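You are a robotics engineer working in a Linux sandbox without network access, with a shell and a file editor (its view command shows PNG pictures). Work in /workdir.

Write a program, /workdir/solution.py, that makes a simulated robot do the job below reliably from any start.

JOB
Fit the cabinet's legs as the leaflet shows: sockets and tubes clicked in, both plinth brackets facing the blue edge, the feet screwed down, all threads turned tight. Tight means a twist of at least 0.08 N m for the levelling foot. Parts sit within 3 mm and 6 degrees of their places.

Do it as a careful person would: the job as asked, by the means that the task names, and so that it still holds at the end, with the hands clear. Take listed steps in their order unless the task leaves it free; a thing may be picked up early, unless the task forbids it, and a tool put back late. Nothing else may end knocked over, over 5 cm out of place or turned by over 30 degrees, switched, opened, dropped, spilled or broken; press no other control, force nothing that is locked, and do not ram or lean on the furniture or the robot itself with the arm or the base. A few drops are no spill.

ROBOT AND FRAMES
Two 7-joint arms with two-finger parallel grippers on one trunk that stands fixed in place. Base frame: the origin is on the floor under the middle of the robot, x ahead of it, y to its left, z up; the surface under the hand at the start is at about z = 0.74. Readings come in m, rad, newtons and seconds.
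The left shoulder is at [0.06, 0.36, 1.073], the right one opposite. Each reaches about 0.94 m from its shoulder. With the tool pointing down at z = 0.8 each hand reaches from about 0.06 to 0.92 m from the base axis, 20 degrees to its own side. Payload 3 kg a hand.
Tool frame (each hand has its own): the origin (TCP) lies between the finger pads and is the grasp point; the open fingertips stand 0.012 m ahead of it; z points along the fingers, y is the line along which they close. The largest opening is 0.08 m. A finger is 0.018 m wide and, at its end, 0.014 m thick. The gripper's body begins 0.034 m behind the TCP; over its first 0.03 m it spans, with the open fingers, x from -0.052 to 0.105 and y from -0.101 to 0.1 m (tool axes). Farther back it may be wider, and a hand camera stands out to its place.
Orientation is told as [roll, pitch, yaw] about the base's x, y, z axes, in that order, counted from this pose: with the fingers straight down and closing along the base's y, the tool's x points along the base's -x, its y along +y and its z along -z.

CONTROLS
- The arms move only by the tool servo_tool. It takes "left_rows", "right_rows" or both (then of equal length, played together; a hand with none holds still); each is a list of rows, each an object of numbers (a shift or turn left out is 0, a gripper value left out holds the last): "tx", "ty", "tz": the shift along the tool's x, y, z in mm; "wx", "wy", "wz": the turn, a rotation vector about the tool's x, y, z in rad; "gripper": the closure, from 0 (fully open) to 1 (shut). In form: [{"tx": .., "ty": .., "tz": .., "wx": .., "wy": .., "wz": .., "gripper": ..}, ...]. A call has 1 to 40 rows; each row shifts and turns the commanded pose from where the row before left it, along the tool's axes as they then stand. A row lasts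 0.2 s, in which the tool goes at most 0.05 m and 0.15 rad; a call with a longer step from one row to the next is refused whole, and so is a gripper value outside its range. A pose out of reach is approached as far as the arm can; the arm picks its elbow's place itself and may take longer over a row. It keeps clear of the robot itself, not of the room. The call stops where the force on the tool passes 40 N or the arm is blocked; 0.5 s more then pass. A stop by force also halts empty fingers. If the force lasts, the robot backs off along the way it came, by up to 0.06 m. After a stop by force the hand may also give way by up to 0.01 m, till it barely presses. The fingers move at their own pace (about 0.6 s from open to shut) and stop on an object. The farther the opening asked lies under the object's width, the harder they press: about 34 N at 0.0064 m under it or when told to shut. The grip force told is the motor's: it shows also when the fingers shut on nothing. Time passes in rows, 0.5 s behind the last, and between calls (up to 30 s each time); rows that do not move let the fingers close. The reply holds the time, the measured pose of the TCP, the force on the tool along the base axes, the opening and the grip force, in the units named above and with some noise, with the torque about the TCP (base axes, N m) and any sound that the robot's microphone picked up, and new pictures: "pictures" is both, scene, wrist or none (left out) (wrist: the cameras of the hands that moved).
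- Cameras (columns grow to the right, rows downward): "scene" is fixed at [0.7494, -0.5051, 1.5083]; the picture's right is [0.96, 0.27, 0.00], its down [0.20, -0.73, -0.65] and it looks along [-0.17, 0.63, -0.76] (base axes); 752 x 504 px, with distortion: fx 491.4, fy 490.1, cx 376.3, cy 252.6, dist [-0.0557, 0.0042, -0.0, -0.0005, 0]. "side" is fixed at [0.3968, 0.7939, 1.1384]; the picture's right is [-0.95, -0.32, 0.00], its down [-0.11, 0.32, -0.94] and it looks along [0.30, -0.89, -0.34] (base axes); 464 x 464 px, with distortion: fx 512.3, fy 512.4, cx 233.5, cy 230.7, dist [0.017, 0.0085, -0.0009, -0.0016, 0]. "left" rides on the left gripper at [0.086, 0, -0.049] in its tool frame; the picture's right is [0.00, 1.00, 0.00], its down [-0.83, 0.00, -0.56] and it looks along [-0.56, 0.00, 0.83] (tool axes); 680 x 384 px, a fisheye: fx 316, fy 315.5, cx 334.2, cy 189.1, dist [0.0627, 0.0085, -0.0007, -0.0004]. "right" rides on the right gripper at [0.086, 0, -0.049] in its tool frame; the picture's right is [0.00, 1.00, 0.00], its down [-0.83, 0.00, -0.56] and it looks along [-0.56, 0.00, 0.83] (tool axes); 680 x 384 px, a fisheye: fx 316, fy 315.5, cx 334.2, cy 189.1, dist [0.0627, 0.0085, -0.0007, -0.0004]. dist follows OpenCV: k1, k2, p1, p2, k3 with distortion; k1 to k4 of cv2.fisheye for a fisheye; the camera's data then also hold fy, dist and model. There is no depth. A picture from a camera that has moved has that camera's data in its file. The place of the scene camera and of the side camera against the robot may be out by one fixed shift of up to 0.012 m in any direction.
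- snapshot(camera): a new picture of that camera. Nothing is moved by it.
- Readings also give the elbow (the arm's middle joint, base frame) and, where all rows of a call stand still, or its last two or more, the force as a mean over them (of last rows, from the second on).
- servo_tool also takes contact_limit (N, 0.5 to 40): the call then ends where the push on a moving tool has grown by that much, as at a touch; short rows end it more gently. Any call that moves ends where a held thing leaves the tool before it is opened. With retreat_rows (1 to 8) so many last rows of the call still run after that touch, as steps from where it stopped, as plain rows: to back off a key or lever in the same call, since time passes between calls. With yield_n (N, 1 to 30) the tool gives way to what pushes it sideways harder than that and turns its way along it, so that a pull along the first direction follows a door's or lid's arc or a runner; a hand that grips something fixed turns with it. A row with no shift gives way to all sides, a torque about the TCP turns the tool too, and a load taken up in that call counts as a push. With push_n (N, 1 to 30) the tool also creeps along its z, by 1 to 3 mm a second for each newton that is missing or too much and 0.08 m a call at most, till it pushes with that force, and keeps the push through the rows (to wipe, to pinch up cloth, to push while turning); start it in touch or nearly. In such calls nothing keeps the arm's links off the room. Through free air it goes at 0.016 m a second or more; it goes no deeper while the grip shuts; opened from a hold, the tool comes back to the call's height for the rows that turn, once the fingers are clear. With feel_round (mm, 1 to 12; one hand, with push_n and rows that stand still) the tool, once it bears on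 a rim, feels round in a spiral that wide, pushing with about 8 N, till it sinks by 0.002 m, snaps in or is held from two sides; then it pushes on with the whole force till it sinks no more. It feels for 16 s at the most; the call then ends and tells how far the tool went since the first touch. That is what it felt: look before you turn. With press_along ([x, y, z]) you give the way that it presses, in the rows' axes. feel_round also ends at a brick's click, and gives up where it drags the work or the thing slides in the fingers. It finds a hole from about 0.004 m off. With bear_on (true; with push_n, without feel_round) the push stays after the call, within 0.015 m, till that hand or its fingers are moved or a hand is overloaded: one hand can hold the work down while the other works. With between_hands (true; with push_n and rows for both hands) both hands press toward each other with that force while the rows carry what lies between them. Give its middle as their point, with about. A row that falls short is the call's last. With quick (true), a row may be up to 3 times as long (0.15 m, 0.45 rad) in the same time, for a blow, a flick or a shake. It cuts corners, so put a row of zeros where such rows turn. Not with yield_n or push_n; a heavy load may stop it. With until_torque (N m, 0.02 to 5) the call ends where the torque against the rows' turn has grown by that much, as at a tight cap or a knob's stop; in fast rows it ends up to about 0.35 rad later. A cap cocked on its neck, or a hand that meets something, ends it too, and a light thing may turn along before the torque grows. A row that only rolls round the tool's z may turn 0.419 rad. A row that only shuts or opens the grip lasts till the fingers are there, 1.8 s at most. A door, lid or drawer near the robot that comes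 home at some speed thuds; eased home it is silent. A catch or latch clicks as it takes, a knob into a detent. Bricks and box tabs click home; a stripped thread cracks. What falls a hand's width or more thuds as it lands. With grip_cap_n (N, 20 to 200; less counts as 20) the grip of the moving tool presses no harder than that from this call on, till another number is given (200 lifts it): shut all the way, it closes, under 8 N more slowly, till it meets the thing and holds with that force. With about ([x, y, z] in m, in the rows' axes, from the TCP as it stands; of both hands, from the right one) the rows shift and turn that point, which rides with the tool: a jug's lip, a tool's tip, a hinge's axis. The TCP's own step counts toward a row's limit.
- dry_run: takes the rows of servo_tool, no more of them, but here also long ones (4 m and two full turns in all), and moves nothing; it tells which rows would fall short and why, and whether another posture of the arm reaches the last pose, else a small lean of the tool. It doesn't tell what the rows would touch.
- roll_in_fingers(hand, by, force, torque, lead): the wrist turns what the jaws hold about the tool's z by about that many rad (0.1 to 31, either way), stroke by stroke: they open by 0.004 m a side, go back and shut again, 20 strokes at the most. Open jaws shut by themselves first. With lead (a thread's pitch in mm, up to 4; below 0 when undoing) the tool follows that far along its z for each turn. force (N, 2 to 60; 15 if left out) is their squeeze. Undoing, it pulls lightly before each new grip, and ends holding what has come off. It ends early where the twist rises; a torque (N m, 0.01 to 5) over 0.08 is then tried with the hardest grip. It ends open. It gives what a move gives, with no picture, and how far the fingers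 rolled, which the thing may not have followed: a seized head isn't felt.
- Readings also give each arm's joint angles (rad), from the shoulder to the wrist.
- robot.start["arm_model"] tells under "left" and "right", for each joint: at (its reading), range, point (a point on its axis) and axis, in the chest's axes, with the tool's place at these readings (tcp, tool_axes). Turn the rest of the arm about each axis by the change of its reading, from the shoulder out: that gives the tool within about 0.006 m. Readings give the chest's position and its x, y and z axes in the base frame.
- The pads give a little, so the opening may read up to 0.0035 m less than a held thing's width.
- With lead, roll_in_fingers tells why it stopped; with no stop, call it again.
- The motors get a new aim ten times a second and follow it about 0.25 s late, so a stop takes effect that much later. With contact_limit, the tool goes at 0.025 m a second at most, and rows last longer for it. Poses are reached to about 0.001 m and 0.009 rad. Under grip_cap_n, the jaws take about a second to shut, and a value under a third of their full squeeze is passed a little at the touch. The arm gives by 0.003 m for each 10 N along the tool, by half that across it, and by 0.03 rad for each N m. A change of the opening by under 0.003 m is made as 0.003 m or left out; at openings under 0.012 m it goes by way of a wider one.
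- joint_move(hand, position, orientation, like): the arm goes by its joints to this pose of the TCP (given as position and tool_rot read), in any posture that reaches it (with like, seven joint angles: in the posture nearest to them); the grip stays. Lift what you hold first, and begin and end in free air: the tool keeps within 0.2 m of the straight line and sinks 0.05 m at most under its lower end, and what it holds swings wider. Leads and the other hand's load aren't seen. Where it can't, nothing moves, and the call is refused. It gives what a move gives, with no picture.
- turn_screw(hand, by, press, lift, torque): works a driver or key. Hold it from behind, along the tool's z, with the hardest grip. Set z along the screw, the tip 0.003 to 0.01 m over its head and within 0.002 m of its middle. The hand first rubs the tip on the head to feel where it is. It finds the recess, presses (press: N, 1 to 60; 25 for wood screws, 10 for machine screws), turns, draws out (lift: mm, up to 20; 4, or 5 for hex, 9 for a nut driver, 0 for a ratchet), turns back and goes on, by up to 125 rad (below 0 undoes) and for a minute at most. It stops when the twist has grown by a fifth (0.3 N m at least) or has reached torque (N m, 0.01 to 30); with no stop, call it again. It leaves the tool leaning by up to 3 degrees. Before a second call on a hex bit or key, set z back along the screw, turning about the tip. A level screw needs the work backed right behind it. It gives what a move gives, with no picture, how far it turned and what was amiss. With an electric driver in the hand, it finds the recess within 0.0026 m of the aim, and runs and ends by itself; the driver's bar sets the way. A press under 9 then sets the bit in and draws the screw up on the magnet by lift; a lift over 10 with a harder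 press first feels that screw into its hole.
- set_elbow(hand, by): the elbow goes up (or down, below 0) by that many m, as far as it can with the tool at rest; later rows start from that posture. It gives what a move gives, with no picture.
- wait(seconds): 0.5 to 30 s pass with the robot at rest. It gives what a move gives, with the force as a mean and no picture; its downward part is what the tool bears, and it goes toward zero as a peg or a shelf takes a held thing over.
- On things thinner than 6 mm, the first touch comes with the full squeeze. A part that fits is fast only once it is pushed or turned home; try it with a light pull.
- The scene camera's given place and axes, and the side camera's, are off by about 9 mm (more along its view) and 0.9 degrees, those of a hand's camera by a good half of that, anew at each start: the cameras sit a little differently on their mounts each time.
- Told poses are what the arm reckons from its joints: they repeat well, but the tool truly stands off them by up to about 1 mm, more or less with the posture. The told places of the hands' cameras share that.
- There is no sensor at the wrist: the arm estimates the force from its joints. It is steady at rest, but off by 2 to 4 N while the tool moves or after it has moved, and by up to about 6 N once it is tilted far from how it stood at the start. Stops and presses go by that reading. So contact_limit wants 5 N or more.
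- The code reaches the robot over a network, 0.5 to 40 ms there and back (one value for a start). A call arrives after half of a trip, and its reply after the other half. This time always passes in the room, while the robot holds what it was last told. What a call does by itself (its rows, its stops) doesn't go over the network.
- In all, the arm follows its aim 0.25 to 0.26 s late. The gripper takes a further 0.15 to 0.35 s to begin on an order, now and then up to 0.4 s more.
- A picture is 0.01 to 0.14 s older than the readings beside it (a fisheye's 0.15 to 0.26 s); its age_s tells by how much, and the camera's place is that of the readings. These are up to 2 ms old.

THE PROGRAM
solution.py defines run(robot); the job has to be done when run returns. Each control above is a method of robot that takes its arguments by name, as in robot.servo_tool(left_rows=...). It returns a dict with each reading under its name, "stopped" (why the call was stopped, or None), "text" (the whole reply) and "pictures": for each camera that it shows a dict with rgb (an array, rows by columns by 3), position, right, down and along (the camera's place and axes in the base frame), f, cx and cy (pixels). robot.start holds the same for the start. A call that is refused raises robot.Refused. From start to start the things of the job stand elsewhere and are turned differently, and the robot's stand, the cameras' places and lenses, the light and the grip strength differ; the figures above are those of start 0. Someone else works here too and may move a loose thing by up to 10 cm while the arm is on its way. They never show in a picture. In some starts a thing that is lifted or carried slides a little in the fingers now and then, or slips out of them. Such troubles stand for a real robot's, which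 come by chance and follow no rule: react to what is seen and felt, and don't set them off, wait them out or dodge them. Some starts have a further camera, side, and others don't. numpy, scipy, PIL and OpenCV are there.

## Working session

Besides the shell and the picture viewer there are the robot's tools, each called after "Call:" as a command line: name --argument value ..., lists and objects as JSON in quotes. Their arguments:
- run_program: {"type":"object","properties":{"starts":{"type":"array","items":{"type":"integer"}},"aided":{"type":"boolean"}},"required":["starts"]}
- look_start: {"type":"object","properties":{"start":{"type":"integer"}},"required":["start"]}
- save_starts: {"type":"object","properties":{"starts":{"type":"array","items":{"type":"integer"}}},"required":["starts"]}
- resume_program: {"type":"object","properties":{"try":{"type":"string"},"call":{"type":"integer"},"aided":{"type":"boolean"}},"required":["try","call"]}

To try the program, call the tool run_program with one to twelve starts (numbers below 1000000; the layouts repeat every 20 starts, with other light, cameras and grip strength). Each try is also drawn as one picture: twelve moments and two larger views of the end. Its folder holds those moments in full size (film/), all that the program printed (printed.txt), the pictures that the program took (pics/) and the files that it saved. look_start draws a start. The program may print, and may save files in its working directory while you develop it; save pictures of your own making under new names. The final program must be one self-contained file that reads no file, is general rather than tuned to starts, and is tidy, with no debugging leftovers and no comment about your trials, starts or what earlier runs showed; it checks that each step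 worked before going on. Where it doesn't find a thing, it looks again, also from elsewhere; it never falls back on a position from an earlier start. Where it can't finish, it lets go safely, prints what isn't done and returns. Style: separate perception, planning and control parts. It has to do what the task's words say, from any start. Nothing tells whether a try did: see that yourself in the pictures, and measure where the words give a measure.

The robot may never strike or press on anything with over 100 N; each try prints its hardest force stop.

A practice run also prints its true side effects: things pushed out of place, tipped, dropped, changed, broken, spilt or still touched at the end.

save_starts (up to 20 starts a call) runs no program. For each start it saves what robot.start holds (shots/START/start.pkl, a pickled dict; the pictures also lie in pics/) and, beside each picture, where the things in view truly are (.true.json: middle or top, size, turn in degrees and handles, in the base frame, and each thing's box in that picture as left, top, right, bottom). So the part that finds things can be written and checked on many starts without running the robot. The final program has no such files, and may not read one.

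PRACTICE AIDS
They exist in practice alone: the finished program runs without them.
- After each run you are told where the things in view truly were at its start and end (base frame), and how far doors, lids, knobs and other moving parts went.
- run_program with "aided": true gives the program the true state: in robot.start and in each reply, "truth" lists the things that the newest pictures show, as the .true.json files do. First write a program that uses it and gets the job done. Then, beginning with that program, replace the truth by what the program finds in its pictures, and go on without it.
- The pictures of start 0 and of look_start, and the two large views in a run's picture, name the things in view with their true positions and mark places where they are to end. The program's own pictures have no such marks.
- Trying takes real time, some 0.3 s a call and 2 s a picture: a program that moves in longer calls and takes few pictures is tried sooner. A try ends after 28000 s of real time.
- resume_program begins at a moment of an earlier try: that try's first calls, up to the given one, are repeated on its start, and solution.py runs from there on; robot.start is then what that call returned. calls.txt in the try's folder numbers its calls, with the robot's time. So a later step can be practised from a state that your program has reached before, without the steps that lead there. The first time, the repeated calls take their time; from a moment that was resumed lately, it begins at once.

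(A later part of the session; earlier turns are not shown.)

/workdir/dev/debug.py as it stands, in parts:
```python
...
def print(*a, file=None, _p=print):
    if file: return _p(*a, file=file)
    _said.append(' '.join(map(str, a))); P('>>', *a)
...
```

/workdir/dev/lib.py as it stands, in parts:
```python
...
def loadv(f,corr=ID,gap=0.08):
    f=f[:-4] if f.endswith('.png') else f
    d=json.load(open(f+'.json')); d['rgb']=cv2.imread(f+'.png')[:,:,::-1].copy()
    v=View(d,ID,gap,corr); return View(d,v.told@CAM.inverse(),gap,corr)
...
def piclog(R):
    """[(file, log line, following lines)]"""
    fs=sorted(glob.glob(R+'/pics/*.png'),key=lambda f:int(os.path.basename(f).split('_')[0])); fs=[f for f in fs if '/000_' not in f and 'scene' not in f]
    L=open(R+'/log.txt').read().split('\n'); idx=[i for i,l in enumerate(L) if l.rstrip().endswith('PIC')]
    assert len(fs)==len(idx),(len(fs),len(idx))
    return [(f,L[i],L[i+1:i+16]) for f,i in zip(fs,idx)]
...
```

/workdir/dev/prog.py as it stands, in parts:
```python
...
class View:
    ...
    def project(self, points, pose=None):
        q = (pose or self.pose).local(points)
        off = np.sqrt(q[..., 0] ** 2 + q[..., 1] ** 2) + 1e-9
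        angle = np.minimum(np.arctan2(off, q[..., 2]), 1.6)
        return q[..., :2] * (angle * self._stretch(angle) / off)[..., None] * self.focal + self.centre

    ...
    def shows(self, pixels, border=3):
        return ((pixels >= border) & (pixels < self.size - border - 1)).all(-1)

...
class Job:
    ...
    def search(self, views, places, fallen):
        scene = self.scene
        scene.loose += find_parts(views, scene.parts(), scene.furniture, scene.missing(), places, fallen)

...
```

```bash
cd /workdir; for s in 20 21 22 23 24 25 26 27 28 29 30 31; do echo -n "$s: "; grep -h "sight_hold" runs/019_start$s/log.txt | python3 -c "
import sys,re,numpy as np
for l in sys.stdin:
    m=re.search(r'hold (\w+) d=\[(.*?)\] rot=\[(.*?)\] sup=(\S+)',l); d=np.array(m[2].split(),float); r=np.array(m[3].split(),float)
    print('%s %.0f/%.0f/%.0f %s'%(m[1][0],np.hypot(*d[:2]),d[2],np.hypot(*r[:2]),m[4][1:] if m[4][0]=='0' else '1'),end=' | ')
print()"; done
```

```text
20: s 1/-1/1 .94 | s 1/0/0 .95 | s 0/0/0 .93 | s 0/0/0 .95 | t 3/-1/1 .97 | t 1/0/0 .98 | t 1/-0/1 1 | t 0/1/0 .99 | b 2/-1/1 .69 | b 0/-0/1 .70 | b 0/0/1 .69 | b 1/1/2 .77 | f 1/1/1 .74 | f 1/-0/1 .73 | f 1/0/1 .81 | f 0/0/0 .80 | 
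21: s 2/-0/0 .99 | s 1/-1/2 .94 | s 1/-0/1 .95 | s 1/-0/1 1 | t 2/-0/1 .97 | t 1/-0/0 .96 | t 1/0/1 .98 | t 1/-0/0 1 | b 3/-0/2 .59 | b 0/-0/1 .70 | b 0/-0/0 .64 | b 0/1/1 .74 | f 0/1/0 .69 | f 2/0/4 .84 | f 1/1/2 .69 | f 1/0/1 .80 | 
22: s 2/0/1 .98 | s 2/-0/1 .97 | s 1/-0/1 1 | s 2/-0/0 .98 | t 0/1/0 .98 | t 1/1/1 .99 | t 1/1/0 1 | t 1/0/0 1 | b 1/1/0 .60 | b 0/-0/1 .67 | b 1/0/1 .69 | b 0/0/1 .81 | f 0/0/0 .66 | f 1/1/0 .66 | f 0/0/1 .82 | f 0/1/1 .85 | 
23: s 1/-1/1 1 | s 1/-2/3 .94 | s 1/-1/0 1 | s 1/-0/0 .99 | t 2/0/0 .98 | t 1/0/1 .89 | t 1/1/1 1 | t 1/1/1 .99 | b 1/-0/1 .64 | b 0/0/0 .69 | b 1/0/1 .75 | b 0/0/0 .78 | f 1/0/1 .72 | f 1/-0/1 .71 | f 1/0/0 .75 | f 1/0/1 .80 | 
24: s 2/-0/1 .93 | s 0/-1/1 .99 | s 0/-1/0 .95 | s 1/0/2 .96 | t 1/-0/1 .96 | t 1/-0/1 .96 | t 1/-0/0 .97 | t 1/1/1 1 | b 2/-1/3 .59 | b 0/-1/1 .64 | b 1/-0/1 .74 | b 0/0/1 .79 | f 1/-0/1 .65 | f 1/-0/1 .79 | f 1/-1/0 .86 | f 1/0/1 .87 | 
25: s 2/-0/1 1 | s 0/-0/1 1 | s 2/-1/0 .98 | s 2/0/0 .88 | t 1/1/0 .99 | t 1/0/1 .99 | t 0/1/0 1 | t 1/0/0 .99 | b 1/0/1 .57 | b 1/-0/0 .73 | f 1/0/1 .74 | f 0/0/1 .73 | f 1/0/1 .70 | 
26: s 2/-1/2 1 | s 1/-1/1 1 | s 1/-0/0 1 | s 0/-1/1 1 | t 3/0/0 .98 | t 0/1/0 .98 | t 2/0/1 1 | t 1/2/0 1 | b 0/0/0 .55 | b 1/1/2 .75 | f 1/2/2 .71 | f 1/2/1 .65 | 
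27: s 2/-2/1 .98 | s 1/-0/1 .91 | s 1/0/0 .92 | s 1/1/1 1 | t 1/-0/0 .90 | t 1/1/1 .99 | t 2/-0/0 1 | t 0/1/1 1 | b 2/-1/1 .62 | b 0/-0/0 .65 | b 1/1/1 .77 | b 0/-1/0 .79 | f 0/1/1 .69 | f 1/0/0 .62 | f 1/-0/1 .72 | f 1/-0/1 .82 | 
28: s 3/-1/1 .93 | s 1/-1/1 .96 | s 1/-0/2 1 | s 1/0/1 1 | t 1/-1/1 .99 | t 1/-0/1 1 | t 1/-0/1 .99 | t 1/-0/0 1 | b 2/-0/2 .70 | b 0/-0/1 .65 | b 1/0/1 .67 | b 1/-0/0 .78 | f 0/1/2 .78 | f 2/0/1 .81 | f 1/1/3 .75 | f 2/-3/2 .83 | 
29: s 1/-1/2 1 | s 1/-0/1 .96 | s 1/1/1 .98 | s 1/0/2 1 | t 1/0/0 .91 | t 0/0/0 .81 | t 2/0/0 1 | t 1/1/0 1 | b 2/-0/2 .58 | b 1/-0/0 .66 | b 1/0/1 .68 | b 0/0/1 .80 | f 0/-0/0 .79 | f 1/2/1 .55 | f 0/1/1 .79 | 
30: s 1/0/1 1 | s 1/-1/1 1 | s 1/-1/2 1 | s 1/-0/1 .99 | t 1/1/0 .90 | t 1/0/1 .96 | t 2/1/0 1 | t 1/1/0 1 | b 2/-3/11 .62 | b 0/-0/1 .65 | b 1/-0/1 .65 | b 1/1/1 .83 | f 2/2/1 .81 | f 1/-0/1 .80 | f 0/-0/1 .87 | f 0/0/1 .86 | 
31: s 1/-1/1 .94 | s 3/-2/1 1 | s 2/-2/0 .91 | s 2/-1/1 1 | t 1/1/0 .96 | t 2/-1/0 .98 | t 0/1/0 1 | t 1/-0/0 1 | b 1/0/0 .70 | b 1/0/1 .68 | b 1/-1/1 .70 | b 0/0/1 .76 | f 1/1/2 .68 | f 0/-0/0 .70 | f 1/-0/0 .81 | f 1/0/1 .82 | 
```

```bash
cd /workdir; grep -B7 -A22 "SETBACK bring the fingers met" runs/019_start25/log.txt | cut -c1-200 | grep -v "look_round" | head -24; echo ----; grep -B5 -A45 "SETBACK bring the bracket is not" runs/019_start26/log.txt | cut -c1-200 | grep -v -E "look_round|sight_entered|recheck" | head -30
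```

```text
== fit tube leg 2 True calls 169 t 406.4
 409.3 l park<make_way          p=[ 439.1  479.4 1073. ] r=[0.1 0.  0.2] F=[-1.5 -1.5 -1.3] g=79.8 q=[ 0.2  0.1  1.1 -0.4]   
  plan fitting_plans 1.9s ('right', array([ 789.6, -207.3,  756.4]), 'tilt 0 lean 0 skew 0 w 41')
 412.8 r move<approach          p=[ 789.4 -208.5  836.9] r=[ 0.1  0.1 -0.3] F=[ 0.1 -0.8  0.4] g=62.7 q=[-0.   0.   0.9  0.2]   PIC
     sight_part bracket d=[0.9 0.7 0. ] rot=[0.  0.  0.2] sup=0.86 
 414.0 r settle_at<approach     p=[ 790.1 -207.5  821.6] r=[-0.2 -0.2 -0.3] F=[-0.2 -0.3 -0.1] g=62.7 q=[-0.   0.   0.9  0.2]   
 416.6 r creep<approach         p=[ 791.3 -206.8  785.4] r=[ 0.3  0.  -0.3] F=[-0.2  0.2  0.1] g=62.7 q=[-0.   0.   0.9  0.2]  stopped in row 10 (right hand): the force on the tool changed by as much 
!! SETBACK bring the fingers met something on their way to the bracket
>> bracket on leg 1: the fingers met something on their way to the bracket
 417.7 r set_gap<recover        p=[ 789.9 -206.9  785.6] r=[ 0.3  0.  -0.3] F=[ 0.2  0.4 -0.3] g=77.7 q=[-0.   0.   0.9  0.2]   
 420.0 r creep<recover          p=[ 790.5 -207.5  825.7] r=[ 0.3  0.  -0.3] F=[ 1.8 -0.1 -0.5] g=77.7 q=[-0.   0.   0.9  0.2]   
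     recheck foot d=[ 0.5 -0.4  0.3] rot=[ 0.  0. -0.] sup=0.87 
     recheck foot d=[ 0.6 -0.3  0.4] rot=[0. 0. 0.] sup=0.94 
     recheck bracket d=[1.7 4.9 1.9] rot=[ 0.   0.  -0.6] sup=0.04 
  find_parts  3 {'bracket': 1} [ 792.  -205.9  774.4] 3.2s
     found bracket [ 800.  -148.1  756.5] tilt 0 
  find_parts fallen 3 {} [ 792.  -205.9  774.4] 0.0s
 436.6 r park<make_way          p=[ 439.1 -482.2 1071.4] r=[-0.1 -0.1  0.1] F=[ 0.2  0.1 -0.6] g=77.7 q=[-0.5 -0.3  1.1 -0.1]   
  plan fitting_plans 3.4s ('left', array([790. , 309.2, 756.3]), 'tilt 0 lean 0 skew 0 w 41')
 439.9 l move<approach          p=[790.1 308.4 836.1] r=[0.1 0.  0.2] F=[-1.7  0.1 -0.2] g=62.8 q=[ 0.3 -0.3  0.9  0.2]   PIC
     sight_part bracket d=[0.5 0.4 0. ] rot=[0.  0.  0.2] sup=0.81 
 440.9 l settle_at<approach     p=[790.3 309.4 821.5] r=[0.1 0.  0.2] F=[-1.6  0.7 -1.2] g=62.8 q=[ 0.3 -0.3  0.9  0.2]   
 443.6 l creep<approach         p=[790.8 309.3 776.6] r=[0.1 0.  0.2] F=[ 0.  -0.7 -0.1] g=62.8 q=[ 0.3 -0.3  0.9  0.2]   
 445.3 l close_on<pick          p=[790.6 309.6 776.7] r=[-0.2  0.2 -0.1] F=[-0.5 -0.3  0. ] g=39.4 q=[ 0.3 -0.3  0.9  0.2]   
----
== fit tube leg 2 True calls 168 t 390.8
 393.6 l park<make_way          p=[ 440.2  479.7 1073.1] r=[0.  0.1 0. ] F=[ 0.9 -2.6 -0.9] g=80.0 q=[ 0.2  0.1  1.1 -0.4]   
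  plan fitting_plans 1.7s ('right', array([ 789.8, -208.9,  758.5]), 'tilt 0 lean 0 skew 0 w 41')
 397.1 r move<approach          p=[ 789.4 -208.3  834.7] r=[-0.2  0.1 -0.1] F=[ 0.1 -0.9 -0.9] g=62.5 q=[-0.   0.   0.9  0.2]   PIC
     sight_part bracket d=[2.4 0.8 0. ] rot=[0.  0.  1.7] sup=0.13 
!! SETBACK bring the bracket is not where it was
>> bracket on leg 1: the bracket is not where it was
 398.3 r set_gap<recover        p=[ 789.4 -208.5  834.7] r=[-0.2  0.1 -0.6] F=[-0.2 -1.2 -1. ] g=77.5 q=[-0.   0.   0.9  0.2]   
 400.7 r creep<recover          p=[ 789.6 -208.8  875.5] r=[-0.2  0.  -0.6] F=[-0.9 -1.4 -1.2] g=77.5 q=[-0.   0.   1.   0.2]   
  find_parts  3 {'bracket': 1} [ 789.3 -210.2  776.1] 3.5s
     found bracket [ 754.8 -152.6  758.1] tilt 0 
  find_parts fallen 3 {} [ 789.3 -210.2  776.1] 0.0s
 417.3 r park<make_way          p=[ 439.2 -477.9 1070.5] r=[ 0.1 -0.4  0. ] F=[-0.6 -0.9  0.5] g=77.5 q=[-0.5 -0.3  1.1 -0.1]   
  plan fitting_plans 3.4s ('left', array([791. , 306.8, 757.7]), 'tilt 0 lean 0 skew 0 w 41')
 420.7 l move<approach          p=[790.4 307.4 836.4] r=[-0.1  0.2 -0.4] F=[ 1.5 -1.3 -0.1] g=63.0 q=[ 0.3 -0.3  0.9  0.2]   PIC
     sight_part bracket d=[1.5 1.7 0. ] rot=[0.  0.  0.5] sup=0.88 
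 421.7 l settle_at<approach     p=[792.7 308.4 823.2] r=[-0.1  0.1  0.1] F=[ 0.5 -0.8 -1. ] g=63.0 q=[ 0.3 -0.3  0.9  0.2]   
 424.6 l creep<approach         p=[792.9 308.6 777. ] r=[-0.1  0.1  0.2] F=[-0.2 -0.4 -0.3] g=63.0 q=[ 0.3 -0.3  0.9  0.2]   
 426.2 l close_on<pick          p=[792.9 308.6 777. ] r=[-0.1  0.1  0.2] F=[-0.2 -0.1 -0.3] g=39.3 q=[ 0.3 -0.3  0.9  0.2]   
 430.2 l move<carry             p=[572.7 -50.6 958.5] r=[ 0.  -0.2 -0.3] F=[-0.2 -1.3  1.3] g=39.3 q=[ 0.5 -0.3  1.   0.8]   PIC
     sight_hold bracket d=[0.3 0.2 0.2] rot=[ 0.4 -0.1  1. ] sup=0.55  0.8s
     sight_leg tube d=[0.2 1.3 0. ] rot=[0. 0. 0.] sup=0.94 [575.7 -49.6 781.1]
 432.3 l settle_at<lead_in      p=[575.3 -48.8 904. ] r=[-0.4  0.1 -0.8] F=[ 0.5 -0.3 -0.2] g=39.3 q=[ 0.4 -0.3  0.9  0.8]   
 433.2 l settle_at<lead_in      p=[576.  -50.1 904. ] r=[-0.3  0.5 -0.8] F=[ 0.4 -0.6  0.2] g=39.3 q=[ 0.4 -0.3  0.9  0.8]   
 436.4 l creep<lead_in          p=[576.8 -49.5 887.4] r=[-0.8  0.3 -0.8] F=[ 0.7 -1.4 -0.5] g=39.3 q=[ 0.4 -0.3  0.8  0.8]   
 438.7 l creep<run_down         p=[576.8 -49.3 850.3] r=[-0.9  0.1 -0.8] F=[ 4.4 -2.9  1. ] g=39.3 q=[ 0.4 -0.3  0.8  0.9]   
 439.7 l run_down<lead_in       p=[576.8 -49.3 850.3] r=[-0.9  0.1 -0.8] F=[ 4.4 -2.8  1.1] g=39.3 q=[ 0.4 -0.3  0.8  0.9]   PIC
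     sight_hold bracket d=[-0.6 -0.3  0.9] rot=[-0.1 -2.1 -0.5] sup=0.75  0.4s
 441.2 l set_gap<let_go         p=[575.9 -49.4 849.3] r=[-0.9  0.1 -0.8] F=[-0.1 -1.8 -0.3] g=63.3 q=[ 0.4 -0.3  0.8  0.9]   
 442.8 l let_go<lead_in         p=[575.9 -48.6 909.2] r=[-0.9  0.1 -0.8] F=[ 1.6 -2.5  0.1] g=63.3 q=[ 0.4 -0.3  0.9  0.8]   PIC
```

```bash
cd /workdir/dev; python3 - <<'E'
from lib import *
out=[]
for R,pt,key in (('/workdir/runs/015_start5',(.668,.011,.792),'set_down'),('/workdir/runs/015_start2',(.763,-.187,.774),None)):
    L=piclog(R); c=[]
    for f,l,nx in L:
        t=float(l.split()[0])
        if (R.endswith('5') and 470<t<525) or (R.endswith('2') and 260<t<420):
            v=loadv(f); px=v.project(np.array(pt))
            if v.shows(px,60): c.append((np.linalg.norm(v.pose.p-pt),f,px))
    c.sort(key=lambda x:x[0])
    row=[]
    for d,f,px in c[:4]:
        im=np.pad(cv2.imread(f),((90,90),(90,90),(0,0))); x,y=px.astype(int); im=im[y:y+180,x:x+180]
        row.append(cv2.resize((255*(im/255.)**.55).astype(np.uint8),(360,360),interpolation=cv2.INTER_CUBIC))
    while len(row)<4: row.append(np.zeros((360,360,3),np.uint8))
    out.append(np.hstack(row))
cv2.imwrite('a.png',np.vstack(out))
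E
```

```text
(no output)
```

View /workdir/dev/a.png

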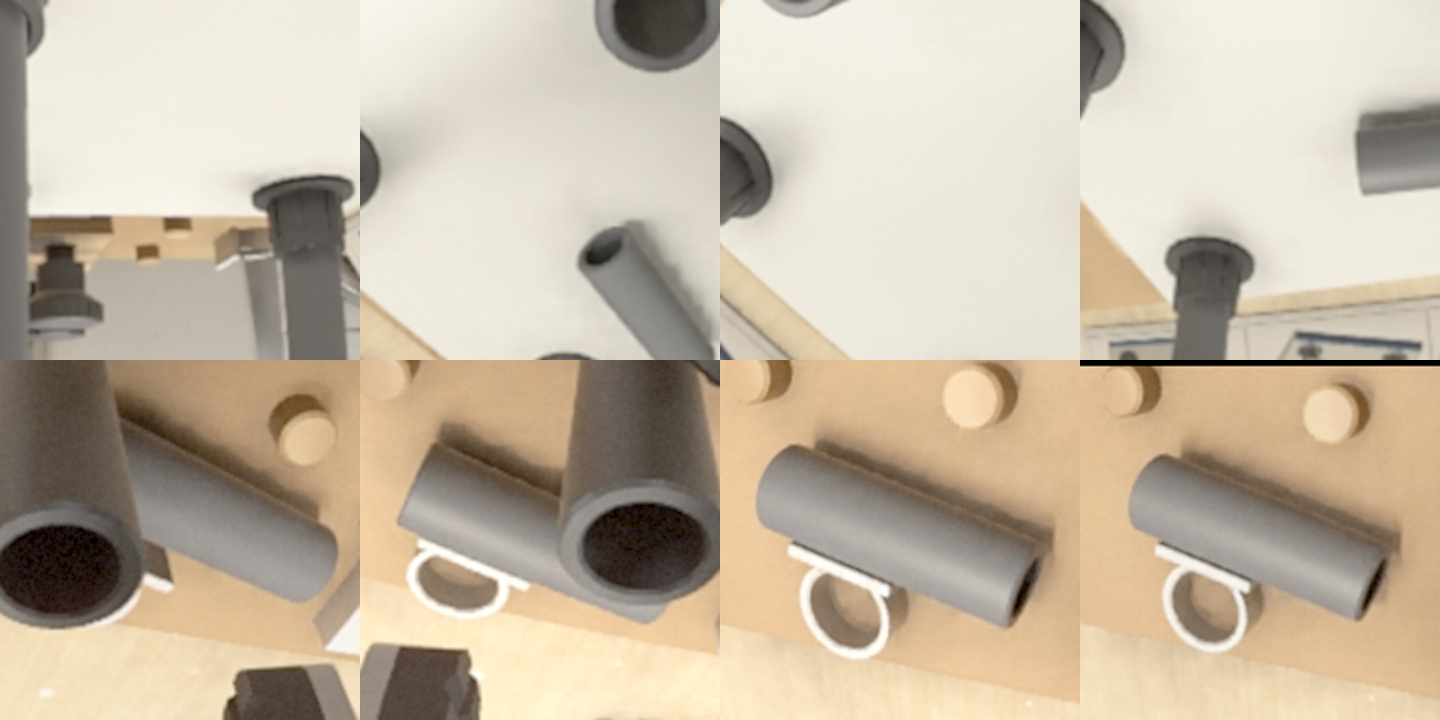

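```bash
cd /workdir; grep -E "push<|creep<push|== fit (tube|socket)" runs/019_start21/log.txt | cut -c1-200 | awk 'NR>10' | head -30; awk '$2>640 && $2<675' runs/019_start21/calls.txt | tr '\n' ';'; grep -h "feel_in" runs/019_start2[0-9]/log.txt runs/019_start3*/log.txt | awk '{print}' | python3 -c "
import sys,re,numpy as np
for l in sys.stdin:
    p=np.array(re.search(r'p=\[(.*?)\]',l)[1].split(),float); r=np.array(re.search(r'r=\[(.*?)\]',l)[1].split(),float)
    if p[2]>900 and float(re.search(r'g=(\S+)',l)[1])>50: print('%.0f/%.1f%s'%(p[2],np.hypot(*r[:2]),'s' if 'stopped' in l else ''),end=' ')
"
```

```text
 225.6 l push<click_in          p=[576.4 151.4 841.7] r=[ 0.1  2.  -6. ] F=[ 0.3  0.8 -1.1] g=25.0 q=[ 0.6 -0.5  0.7  0.6]   
 229.1 l creep<push             p=[579.1 150.  823.9] r=[ 0.1 -0.1 -5.9] F=[-1.3 -1.1  2.3] g=25.0 q=[ 0.6 -0.5  0.6  0.7] snap stopped in row 6 (left hand): the force on the tool passed its limit at 
 230.4 l push<click_in          p=[579.  150.  853.4] r=[ 0.1 -0.3 -5.9] F=[-0.6  1.1 -1.1] g=25.0 q=[ 0.6 -0.5  0.6  0.6]   
== fit socket leg 2 True calls 108 t 230.4
 277.6 r push<click_in          p=[758.1 -48.5 893.7] r=[ 0.  -0.3 16.3] F=[-0.9 -2.5 29.7] g=16.2 q=[ 0.1 -0.1  1.1  0.2] snap  
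 278.9 r push<click_in          p=[755.3 -49.7 904.5] r=[ 0.1  0.7 16.3] F=[ 0.7 -0.3 -0.6] g=16.3 q=[ 0.1 -0.1  1.1  0.2] pop  
== fit tube leg 3 True calls 128 t 278.9
 323.1 l push<click_in          p=[758.6 148.3 893.6] r=[ -0.1   0.1 -19.6] F=[-3.2  0.6 29.9] g=16.6 q=[ 0.5 -0.4  1.   0.2] snap  
 324.4 l push<click_in          p=[756.6 150.7 905. ] r=[ -0.5   0.9 -19.7] F=[1.  0.7 0.2] g=16.8 q=[ 0.5 -0.4  1.1  0.2]   
== fit tube leg 4 True calls 145 t 324.4
 369.0 r push<click_in          p=[575.8 -47.4 893.7] r=[-0.1  0.1 20. ] F=[-2.9  1.4 27.8] g=15.7 q=[ 0.2 -0.1  0.7  0.3] snap  
 370.4 r push<click_in          p=[573.  -48.9 908.5] r=[-0.7  0.4 20. ] F=[-1.7  4.  -1.5] g=15.8 q=[ 0.2 -0.1  0.8  0.3]   
== fit tube leg 1 True calls 162 t 370.4
 413.5 l push<click_in          p=[580.1 146.2 893.9] r=[ -0.1  -0.5 -21.4] F=[-0.2 -0.6 31.3] g=16.3 q=[ 0.6 -0.3  0.7  0.2] snap  
 414.8 l push<click_in          p=[577.3 148.  908.9] r=[ -0.3   0.1 -21.4] F=[ 0.8  1.7 -1.5] g=16.3 q=[ 0.6 -0.3  0.7  0.2]   
== fit tube leg 2 True calls 178 t 414.8
234 641.5 s servo_tool;235 643.3 s servo_tool;236 646.1 s servo_tool;237 648.2 s servo_tool;238 667.5 s servo_tool;239 669.1 s servo_tool;240 670.6 s servo_tool;241 670.9 s dry_run;242 672.2 s servo_tool;243 673.4 s servo_tool;931/0.1s 927/0.7s 928/0.6 928/0.4s 929/0.2 915/3.5 926/2.2s 927/0.8 929/1.1 929/0.6 930/0.8s 930/0.4s 929/1.3 926/0.8 926/0.5s 926/0.4 929/0.6 928/0.1s 929/0.3s 927/0.1s 928/0.9s 928/1.1s 928/1.4 930/2.8s 927/0.6 927/0.3 926/0.1s 926/0.4s 925/0.4 927/2.7s 931/0.8s 929/3.0 932/1.5s 929/0.1 927/0.6s 927/0.6 929/2.0s 927/0.4 927/0.3 927/0.1 928/1.4 926/0.4s 927/0.5s 925/0.6 
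```

```bash
cd /workdir; wc -l src/*.py dev/*.py; cat build.sh; cat src/1_models.py
```

```text
   274 src/1_models.py
   252 src/2_perception.py
   141 src/3_search.py
   268 src/4_planning.py
   192 src/5_control.py
   382 src/6_job.py
    71 dev/ba1.py
    53 dev/base.py
    37 dev/cam.py
    82 dev/debug.py
     4 dev/ed.py
    30 dev/faults.py
    54 dev/lib.py
    60 dev/mc.py
    16 dev/mont.py
  1509 dev/prog.py
    10 dev/summ.py
    11 dev/t1.py
    29 dev/t10.py
    17 dev/t11.py
     9 dev/t12.py
    18 dev/t13.py
    16 dev/t14.py
    12 dev/t15.py
    15 dev/t2.py
    15 dev/t3.py
    12 dev/t4.py
    16 dev/t5.py
    42 dev/t6.py
    20 dev/t7.py
    11 dev/t8.py
    35 dev/t9.py
  3713 total
#!/bin/bash
# build.sh [extra files]: assemble solution.py from src/
cd /workdir; cat src/[1-9]_*.py "$@" > solution.py; python3 -m py_compile solution.py && wc -l solution.py
"""Fits four legs (socket, tube, plinth bracket, levelling foot) to a cabinet's floor panel.

Sections: models, perception, planning, control, the job. Lengths are in m, angles in rad.
"""
from dataclasses import dataclass, field
from functools import cached_property, lru_cache
from itertools import combinations, islice, product

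import cv2
import numpy as np
from scipy import ndimage
from scipy.optimize import least_squares
from scipy.spatial.transform import Rotation

# ======================================================================================
# Models: poses, solids, the parts and the hand
# ======================================================================================

X, Y, Z = np.eye(3)
DOWN = np.diag([-1.0, 1.0, -1.0])  # tool axes with the fingers straight down


class Setback(Exception):
    """A step did not go as planned; look again and try anew."""


def turn(vector):
    return Rotation.from_rotvec(vector).as_matrix()


def unit(v):
    return v / (np.linalg.norm(v, axis=-1, keepdims=True) + 1e-12)


def wrap(angle):
    return (angle + np.pi) % (2 * np.pi) - np.pi


def heading(v):
    return np.arctan2(v[1], v[0])


def apart(a, b):
    """Horizontal distance of two points."""
    return float(np.hypot(a[0] - b[0], a[1] - b[1]))


def swing(a, b):
    """The least rotation that takes direction a to direction b."""
    axis = np.cross(a, b)
    return turn(unit(axis) * np.arctan2(np.linalg.norm(axis), a @ b))


@dataclass(frozen=True, eq=False)
class Pose:
    p: np.ndarray
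    R: np.ndarray = field(default_factory=lambda: np.eye(3))

    def __call__(self, points):
        return points @ self.R.T + self.p

    def __matmul__(self, other):
        return Pose(self(other.p), self.R @ other.R)

    def local(self, points):
        return (points - self.p) @ self.R

    def inverse(self):
        return Pose(-self.p @ self.R, self.R.T)

    def shifted(self, by):
        return Pose(self.p + by, self.R)

    def turned(self, rotation, about):
        return Pose(about + rotation @ (self.p - about), rotation @ self.R)

    @property
    def axis(self):
        return self.R[:, 2]

    @property
    def tilt(self):
        return float(np.arccos(np.clip(self.R[2, 2], -1, 1)))


def slab_span(origin, rays, low, high):
    """Ray lengths at which rays enter and leave the space between two planes."""
    rays = np.where(np.abs(rays) < 1e-9, 1e-9, rays)
    a, b = (low - origin) / rays, (high - origin) / rays
    return np.minimum(a, b), np.maximum(a, b)


def pipe_span(origin, rays, radius):
    """Ray lengths at which rays enter and leave an endless cylinder about z."""
    a = (rays[:, :2] ** 2).sum(1) + 1e-12
    b = rays[:, :2] @ origin[:2] / a
    square = b * b - (origin[:2] @ origin[:2] - radius ** 2) / a
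    root = np.where(square > 0, np.sqrt(np.abs(square)), -np.inf)
    return -b - root, -b + root


@dataclass(frozen=True)
class Drum:
    """A cylinder about z, hollow if it has a bore."""
    low: float
    high: float
    radius: float
    bore: float = 0.0

    def cast(self, origin, rays):
        slab, pipe = slab_span(origin[2], rays[:, 2], self.low, self.high), pipe_span(origin, rays, self.radius)
        enter, leave = np.maximum(slab[0], pipe[0]), np.minimum(slab[1], pipe[1])
        if self.bore:
            hollow = pipe_span(origin, rays, self.bore)
            enter = np.where((hollow[0] < enter) & (enter < hollow[1]), hollow[1], enter)
        return np.where((enter <= leave) & (enter > 0), enter, np.inf)

    def distance(self, points):
        r = np.hypot(points[..., 0], points[..., 1])
        out = np.maximum(r - self.radius, self.bore - r) if self.bore else r - self.radius
        along = np.maximum(self.low - points[..., 2], points[..., 2] - self.high)
        return np.hypot(np.maximum(out, 0), np.maximum(along, 0)) + np.minimum(np.maximum(out, along), 0)

    def _round(self, radius, step):
        angles = np.linspace(0, 2 * np.pi, max(8, int(2 * np.pi * radius / step)), endpoint=False)
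        return np.stack([np.cos(angles), np.sin(angles), 0 * angles], 1)

    def edges(self, eye, step):
        """Points and tangents of the rims and of the side lines as seen from the eye."""
        for radius, z in product({self.radius, self.bore} - {0.0}, {self.low, self.high}):
            out = self._round(radius, min(step, radius / 5))
            yield radius * out + z * Z, np.cross(Z, out)
        heights = np.arange(self.low + step / 2, self.high, step)[:, None]
        spread = np.arccos(min(1.0, self.radius / (np.hypot(*eye[:2]) + 1e-9)))
        for angle in heading(eye) + np.array([-spread, spread]):
            yield self.radius * turn(angle * Z)[:, 0] + heights * Z, np.tile(Z, (len(heights), 1))

    def corners(self):
        return np.array(list(product(*[(-self.radius, self.radius)] * 2, (self.low, self.high))))

    def skin(self, step):
        heights = np.linspace(self.low, self.high, 2 + int((self.high - self.low) / step))
        return np.vstack([self.radius * self._round(self.radius, step) + z * Z for z in heights])


class Box:
    def __init__(self, x, y, z):
        self.low, self.high = np.sort([x, y, z], axis=1).T

    def cast(self, origin, rays):
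        enter, leave = slab_span(origin, rays, self.low, self.high)
        enter, leave = enter.max(1), leave.min(1)
        return np.where((enter <= leave) & (enter > 0), enter, np.inf)

    def distance(self, points):
        out = np.maximum(self.low - points, points - self.high)
        return np.linalg.norm(np.maximum(out, 0), axis=-1) + np.minimum(out.max(-1), 0)

    def edges(self, eye, step):
        for k in range(3):
            marks = np.arange(step / 2, self.high[k] - self.low[k], step)[:, None]
            for corner in self.corners():
                if corner[k] == self.low[k]:
                    yield corner + marks * np.eye(3)[k], np.tile(np.eye(3)[k], (len(marks), 1))

    def corners(self):
        return np.array(list(product(*zip(self.low, self.high))))

    def skin(self, step):
        grid = np.array(list(product(*[np.linspace(a, b, 2 + int((b - a) / step))
                                       for a, b in zip(self.low, self.high)])))
        return grid[self.distance(grid) > -1e-6]


@dataclass(frozen=True)
class Hold:
    """A place to grip a part, in its own frame."""
    point: tuple
    width: float
    depth: float = 0.003   # how far ahead of the TCP that point lies
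    rolls: tuple = ()      # the turns about the part's axis that suit; any if none are given


@dataclass(frozen=True, eq=False)
class Shape:
    """A kind of thing. Its origin is the middle of its lower end as fitted, z its axis."""
    name: str
    solids: tuple
    length: float = 0.0
    seat: float = 0.0      # height of the origin over the panel when fitted
    mouth: float = 0.0     # height over the panel of the rim that it has to pass
    entry: float = 0.0     # how far past that rim it is led before it may be let go
    holds: tuple = ()      # the usual one first
    rests: tuple = ()      # tilts at which it may be let go on a flat top
    pale: bool = False     # light grey, else dark grey
    round: bool = True

    def cast(self, origin, rays):
        return np.min([solid.cast(origin, rays) for solid in self.solids], axis=0)

    def distance(self, points):
        return np.min([solid.distance(points) for solid in self.solids], axis=0)

    @cached_property
    def skin(self):
        return np.vstack([solid.skin(0.008) for solid in self.solids])

    @cached_property
    def corners(self):
        return np.vstack([solid.corners() for solid in self.solids])


HOLE = Shape("hole", (Drum(-0.0001, 0.0, 0.0075),))
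SOCKET = Shape("socket", (Drum(0.0, 0.012, 0.007), Drum(0.012, 0.017, 0.029), Drum(0.017, 0.047, 0.020, 0.0162)),
               length=0.047, seat=-0.012, mouth=0.0, entry=0.003, rests=(0.5, 0.8, 1.86, 2.1),
               holds=(Hold((0, 0, 0.032), 0.040), Hold((0, 0, 0.0145), 0.058)))
TUBE = Shape("tube", (Drum(0.0, 0.100, 0.016, 0.0113),),
             length=0.100, seat=0.005, mouth=0.035, entry=0.007, rests=(0.0, np.pi / 2),
             holds=(Hold((0, 0, 0.076), 0.032), Hold((0, 0, 0.050), 0.032)))
BRACKET = Shape("bracket", (Drum(0.0, 0.016, 0.0204, 0.0165), Box((0.0195, 0.0244), (-0.022, 0.022), (0.0, 0.024))),
                length=0.024, seat=0.035, mouth=0.105, entry=0.010, rests=(0.0, 0.3, 0.6, np.pi / 2, 1.85),
                holds=(Hold((0, 0, 0.010), 0.041, 0.010, (0, np.pi)),
                       Hold((0.002, 0, 0.010), 0.045, 0.008, (-np.pi / 2, np.pi / 2)),
                       Hold((0.022, 0, 0.015), 0.044, 0.007, (0, np.pi))), pale=True, round=False)
FOOT = Shape("foot", (Drum(0.002, 0.035, 0.0106), Drum(0.035, 0.0635, 0.0161), Drum(0.0635, 0.074, 0.0281),
                      Drum(0.074, 0.076, 0.0268)),
             length=0.076, seat=0.0712, mouth=0.105, entry=0.010, rests=(1.31, 1.6, 1.85),
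             holds=(Hold((0, 0, 0.069), 0.056, 0.001), Hold((0, 0, 0.046), 0.032)))
KIT = {SOCKET: 4, TUBE: 4, BRACKET: 2, FOOT: 4}  # in the leaflet's order

# The panel's origin is the middle of its top; its x axis points to the blue edge.
PANEL_HALF = np.array([0.14, 0.15])
HOLES = np.array([[x, y, 0.0] for x in (0.09, -0.09) for y in (0.10, -0.10)])
PANEL_THICKNESS = 0.018
TABLE_TOP = 0.74
THREAD_PITCH_MM = 4.0
THREAD_LENGTH = 0.012

WIDEST = 0.08
PALM = (Box((-0.033, 0.033), (-0.103, 0.103), (-0.11, -0.034)),
        Box((-0.055, 0.0), (-0.02, 0.02), (-0.085, -0.041)),
        Box((0.0, 0.108), (-0.018, 0.018), (-0.10, -0.045)),
        Box((-0.05, 0.05), (-0.10, 0.10), (-0.16, -0.11)),
        Box((-0.05, 0.05), (-0.05, 0.05), (-0.27, -0.16)))


def fingers(gap):
    """The fingers' boxes in the tool frame at this opening."""
    steps = ((0.0, 0.014, -0.004, 0.012), (0.005, 0.022, -0.016, -0.004), (0.010, 0.027, -0.034, -0.016))
    return tuple(Box((-0.010, 0.010), (side * (gap / 2 + inner), side * (gap / 2 + outer)), (back, front))
                 for side in (-1, 1) for inner, outer, back, front in steps)


@dataclass(eq=False)
class Part:
    shape: Shape
    pose: Pose

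    @property
    def middle(self):
        return self.pose(self.shape.length / 2 * Z)

    @property
    def points(self):
        return self.pose(self.shape.skin)

    def cast(self, eye, rays):
        return self.shape.cast(self.pose.local(eye), rays @ self.pose.R)

    def distance(self, points):
        return self.shape.distance(self.pose.local(points))

    def at(self, pose):
        return Part(self.shape, pose)
```

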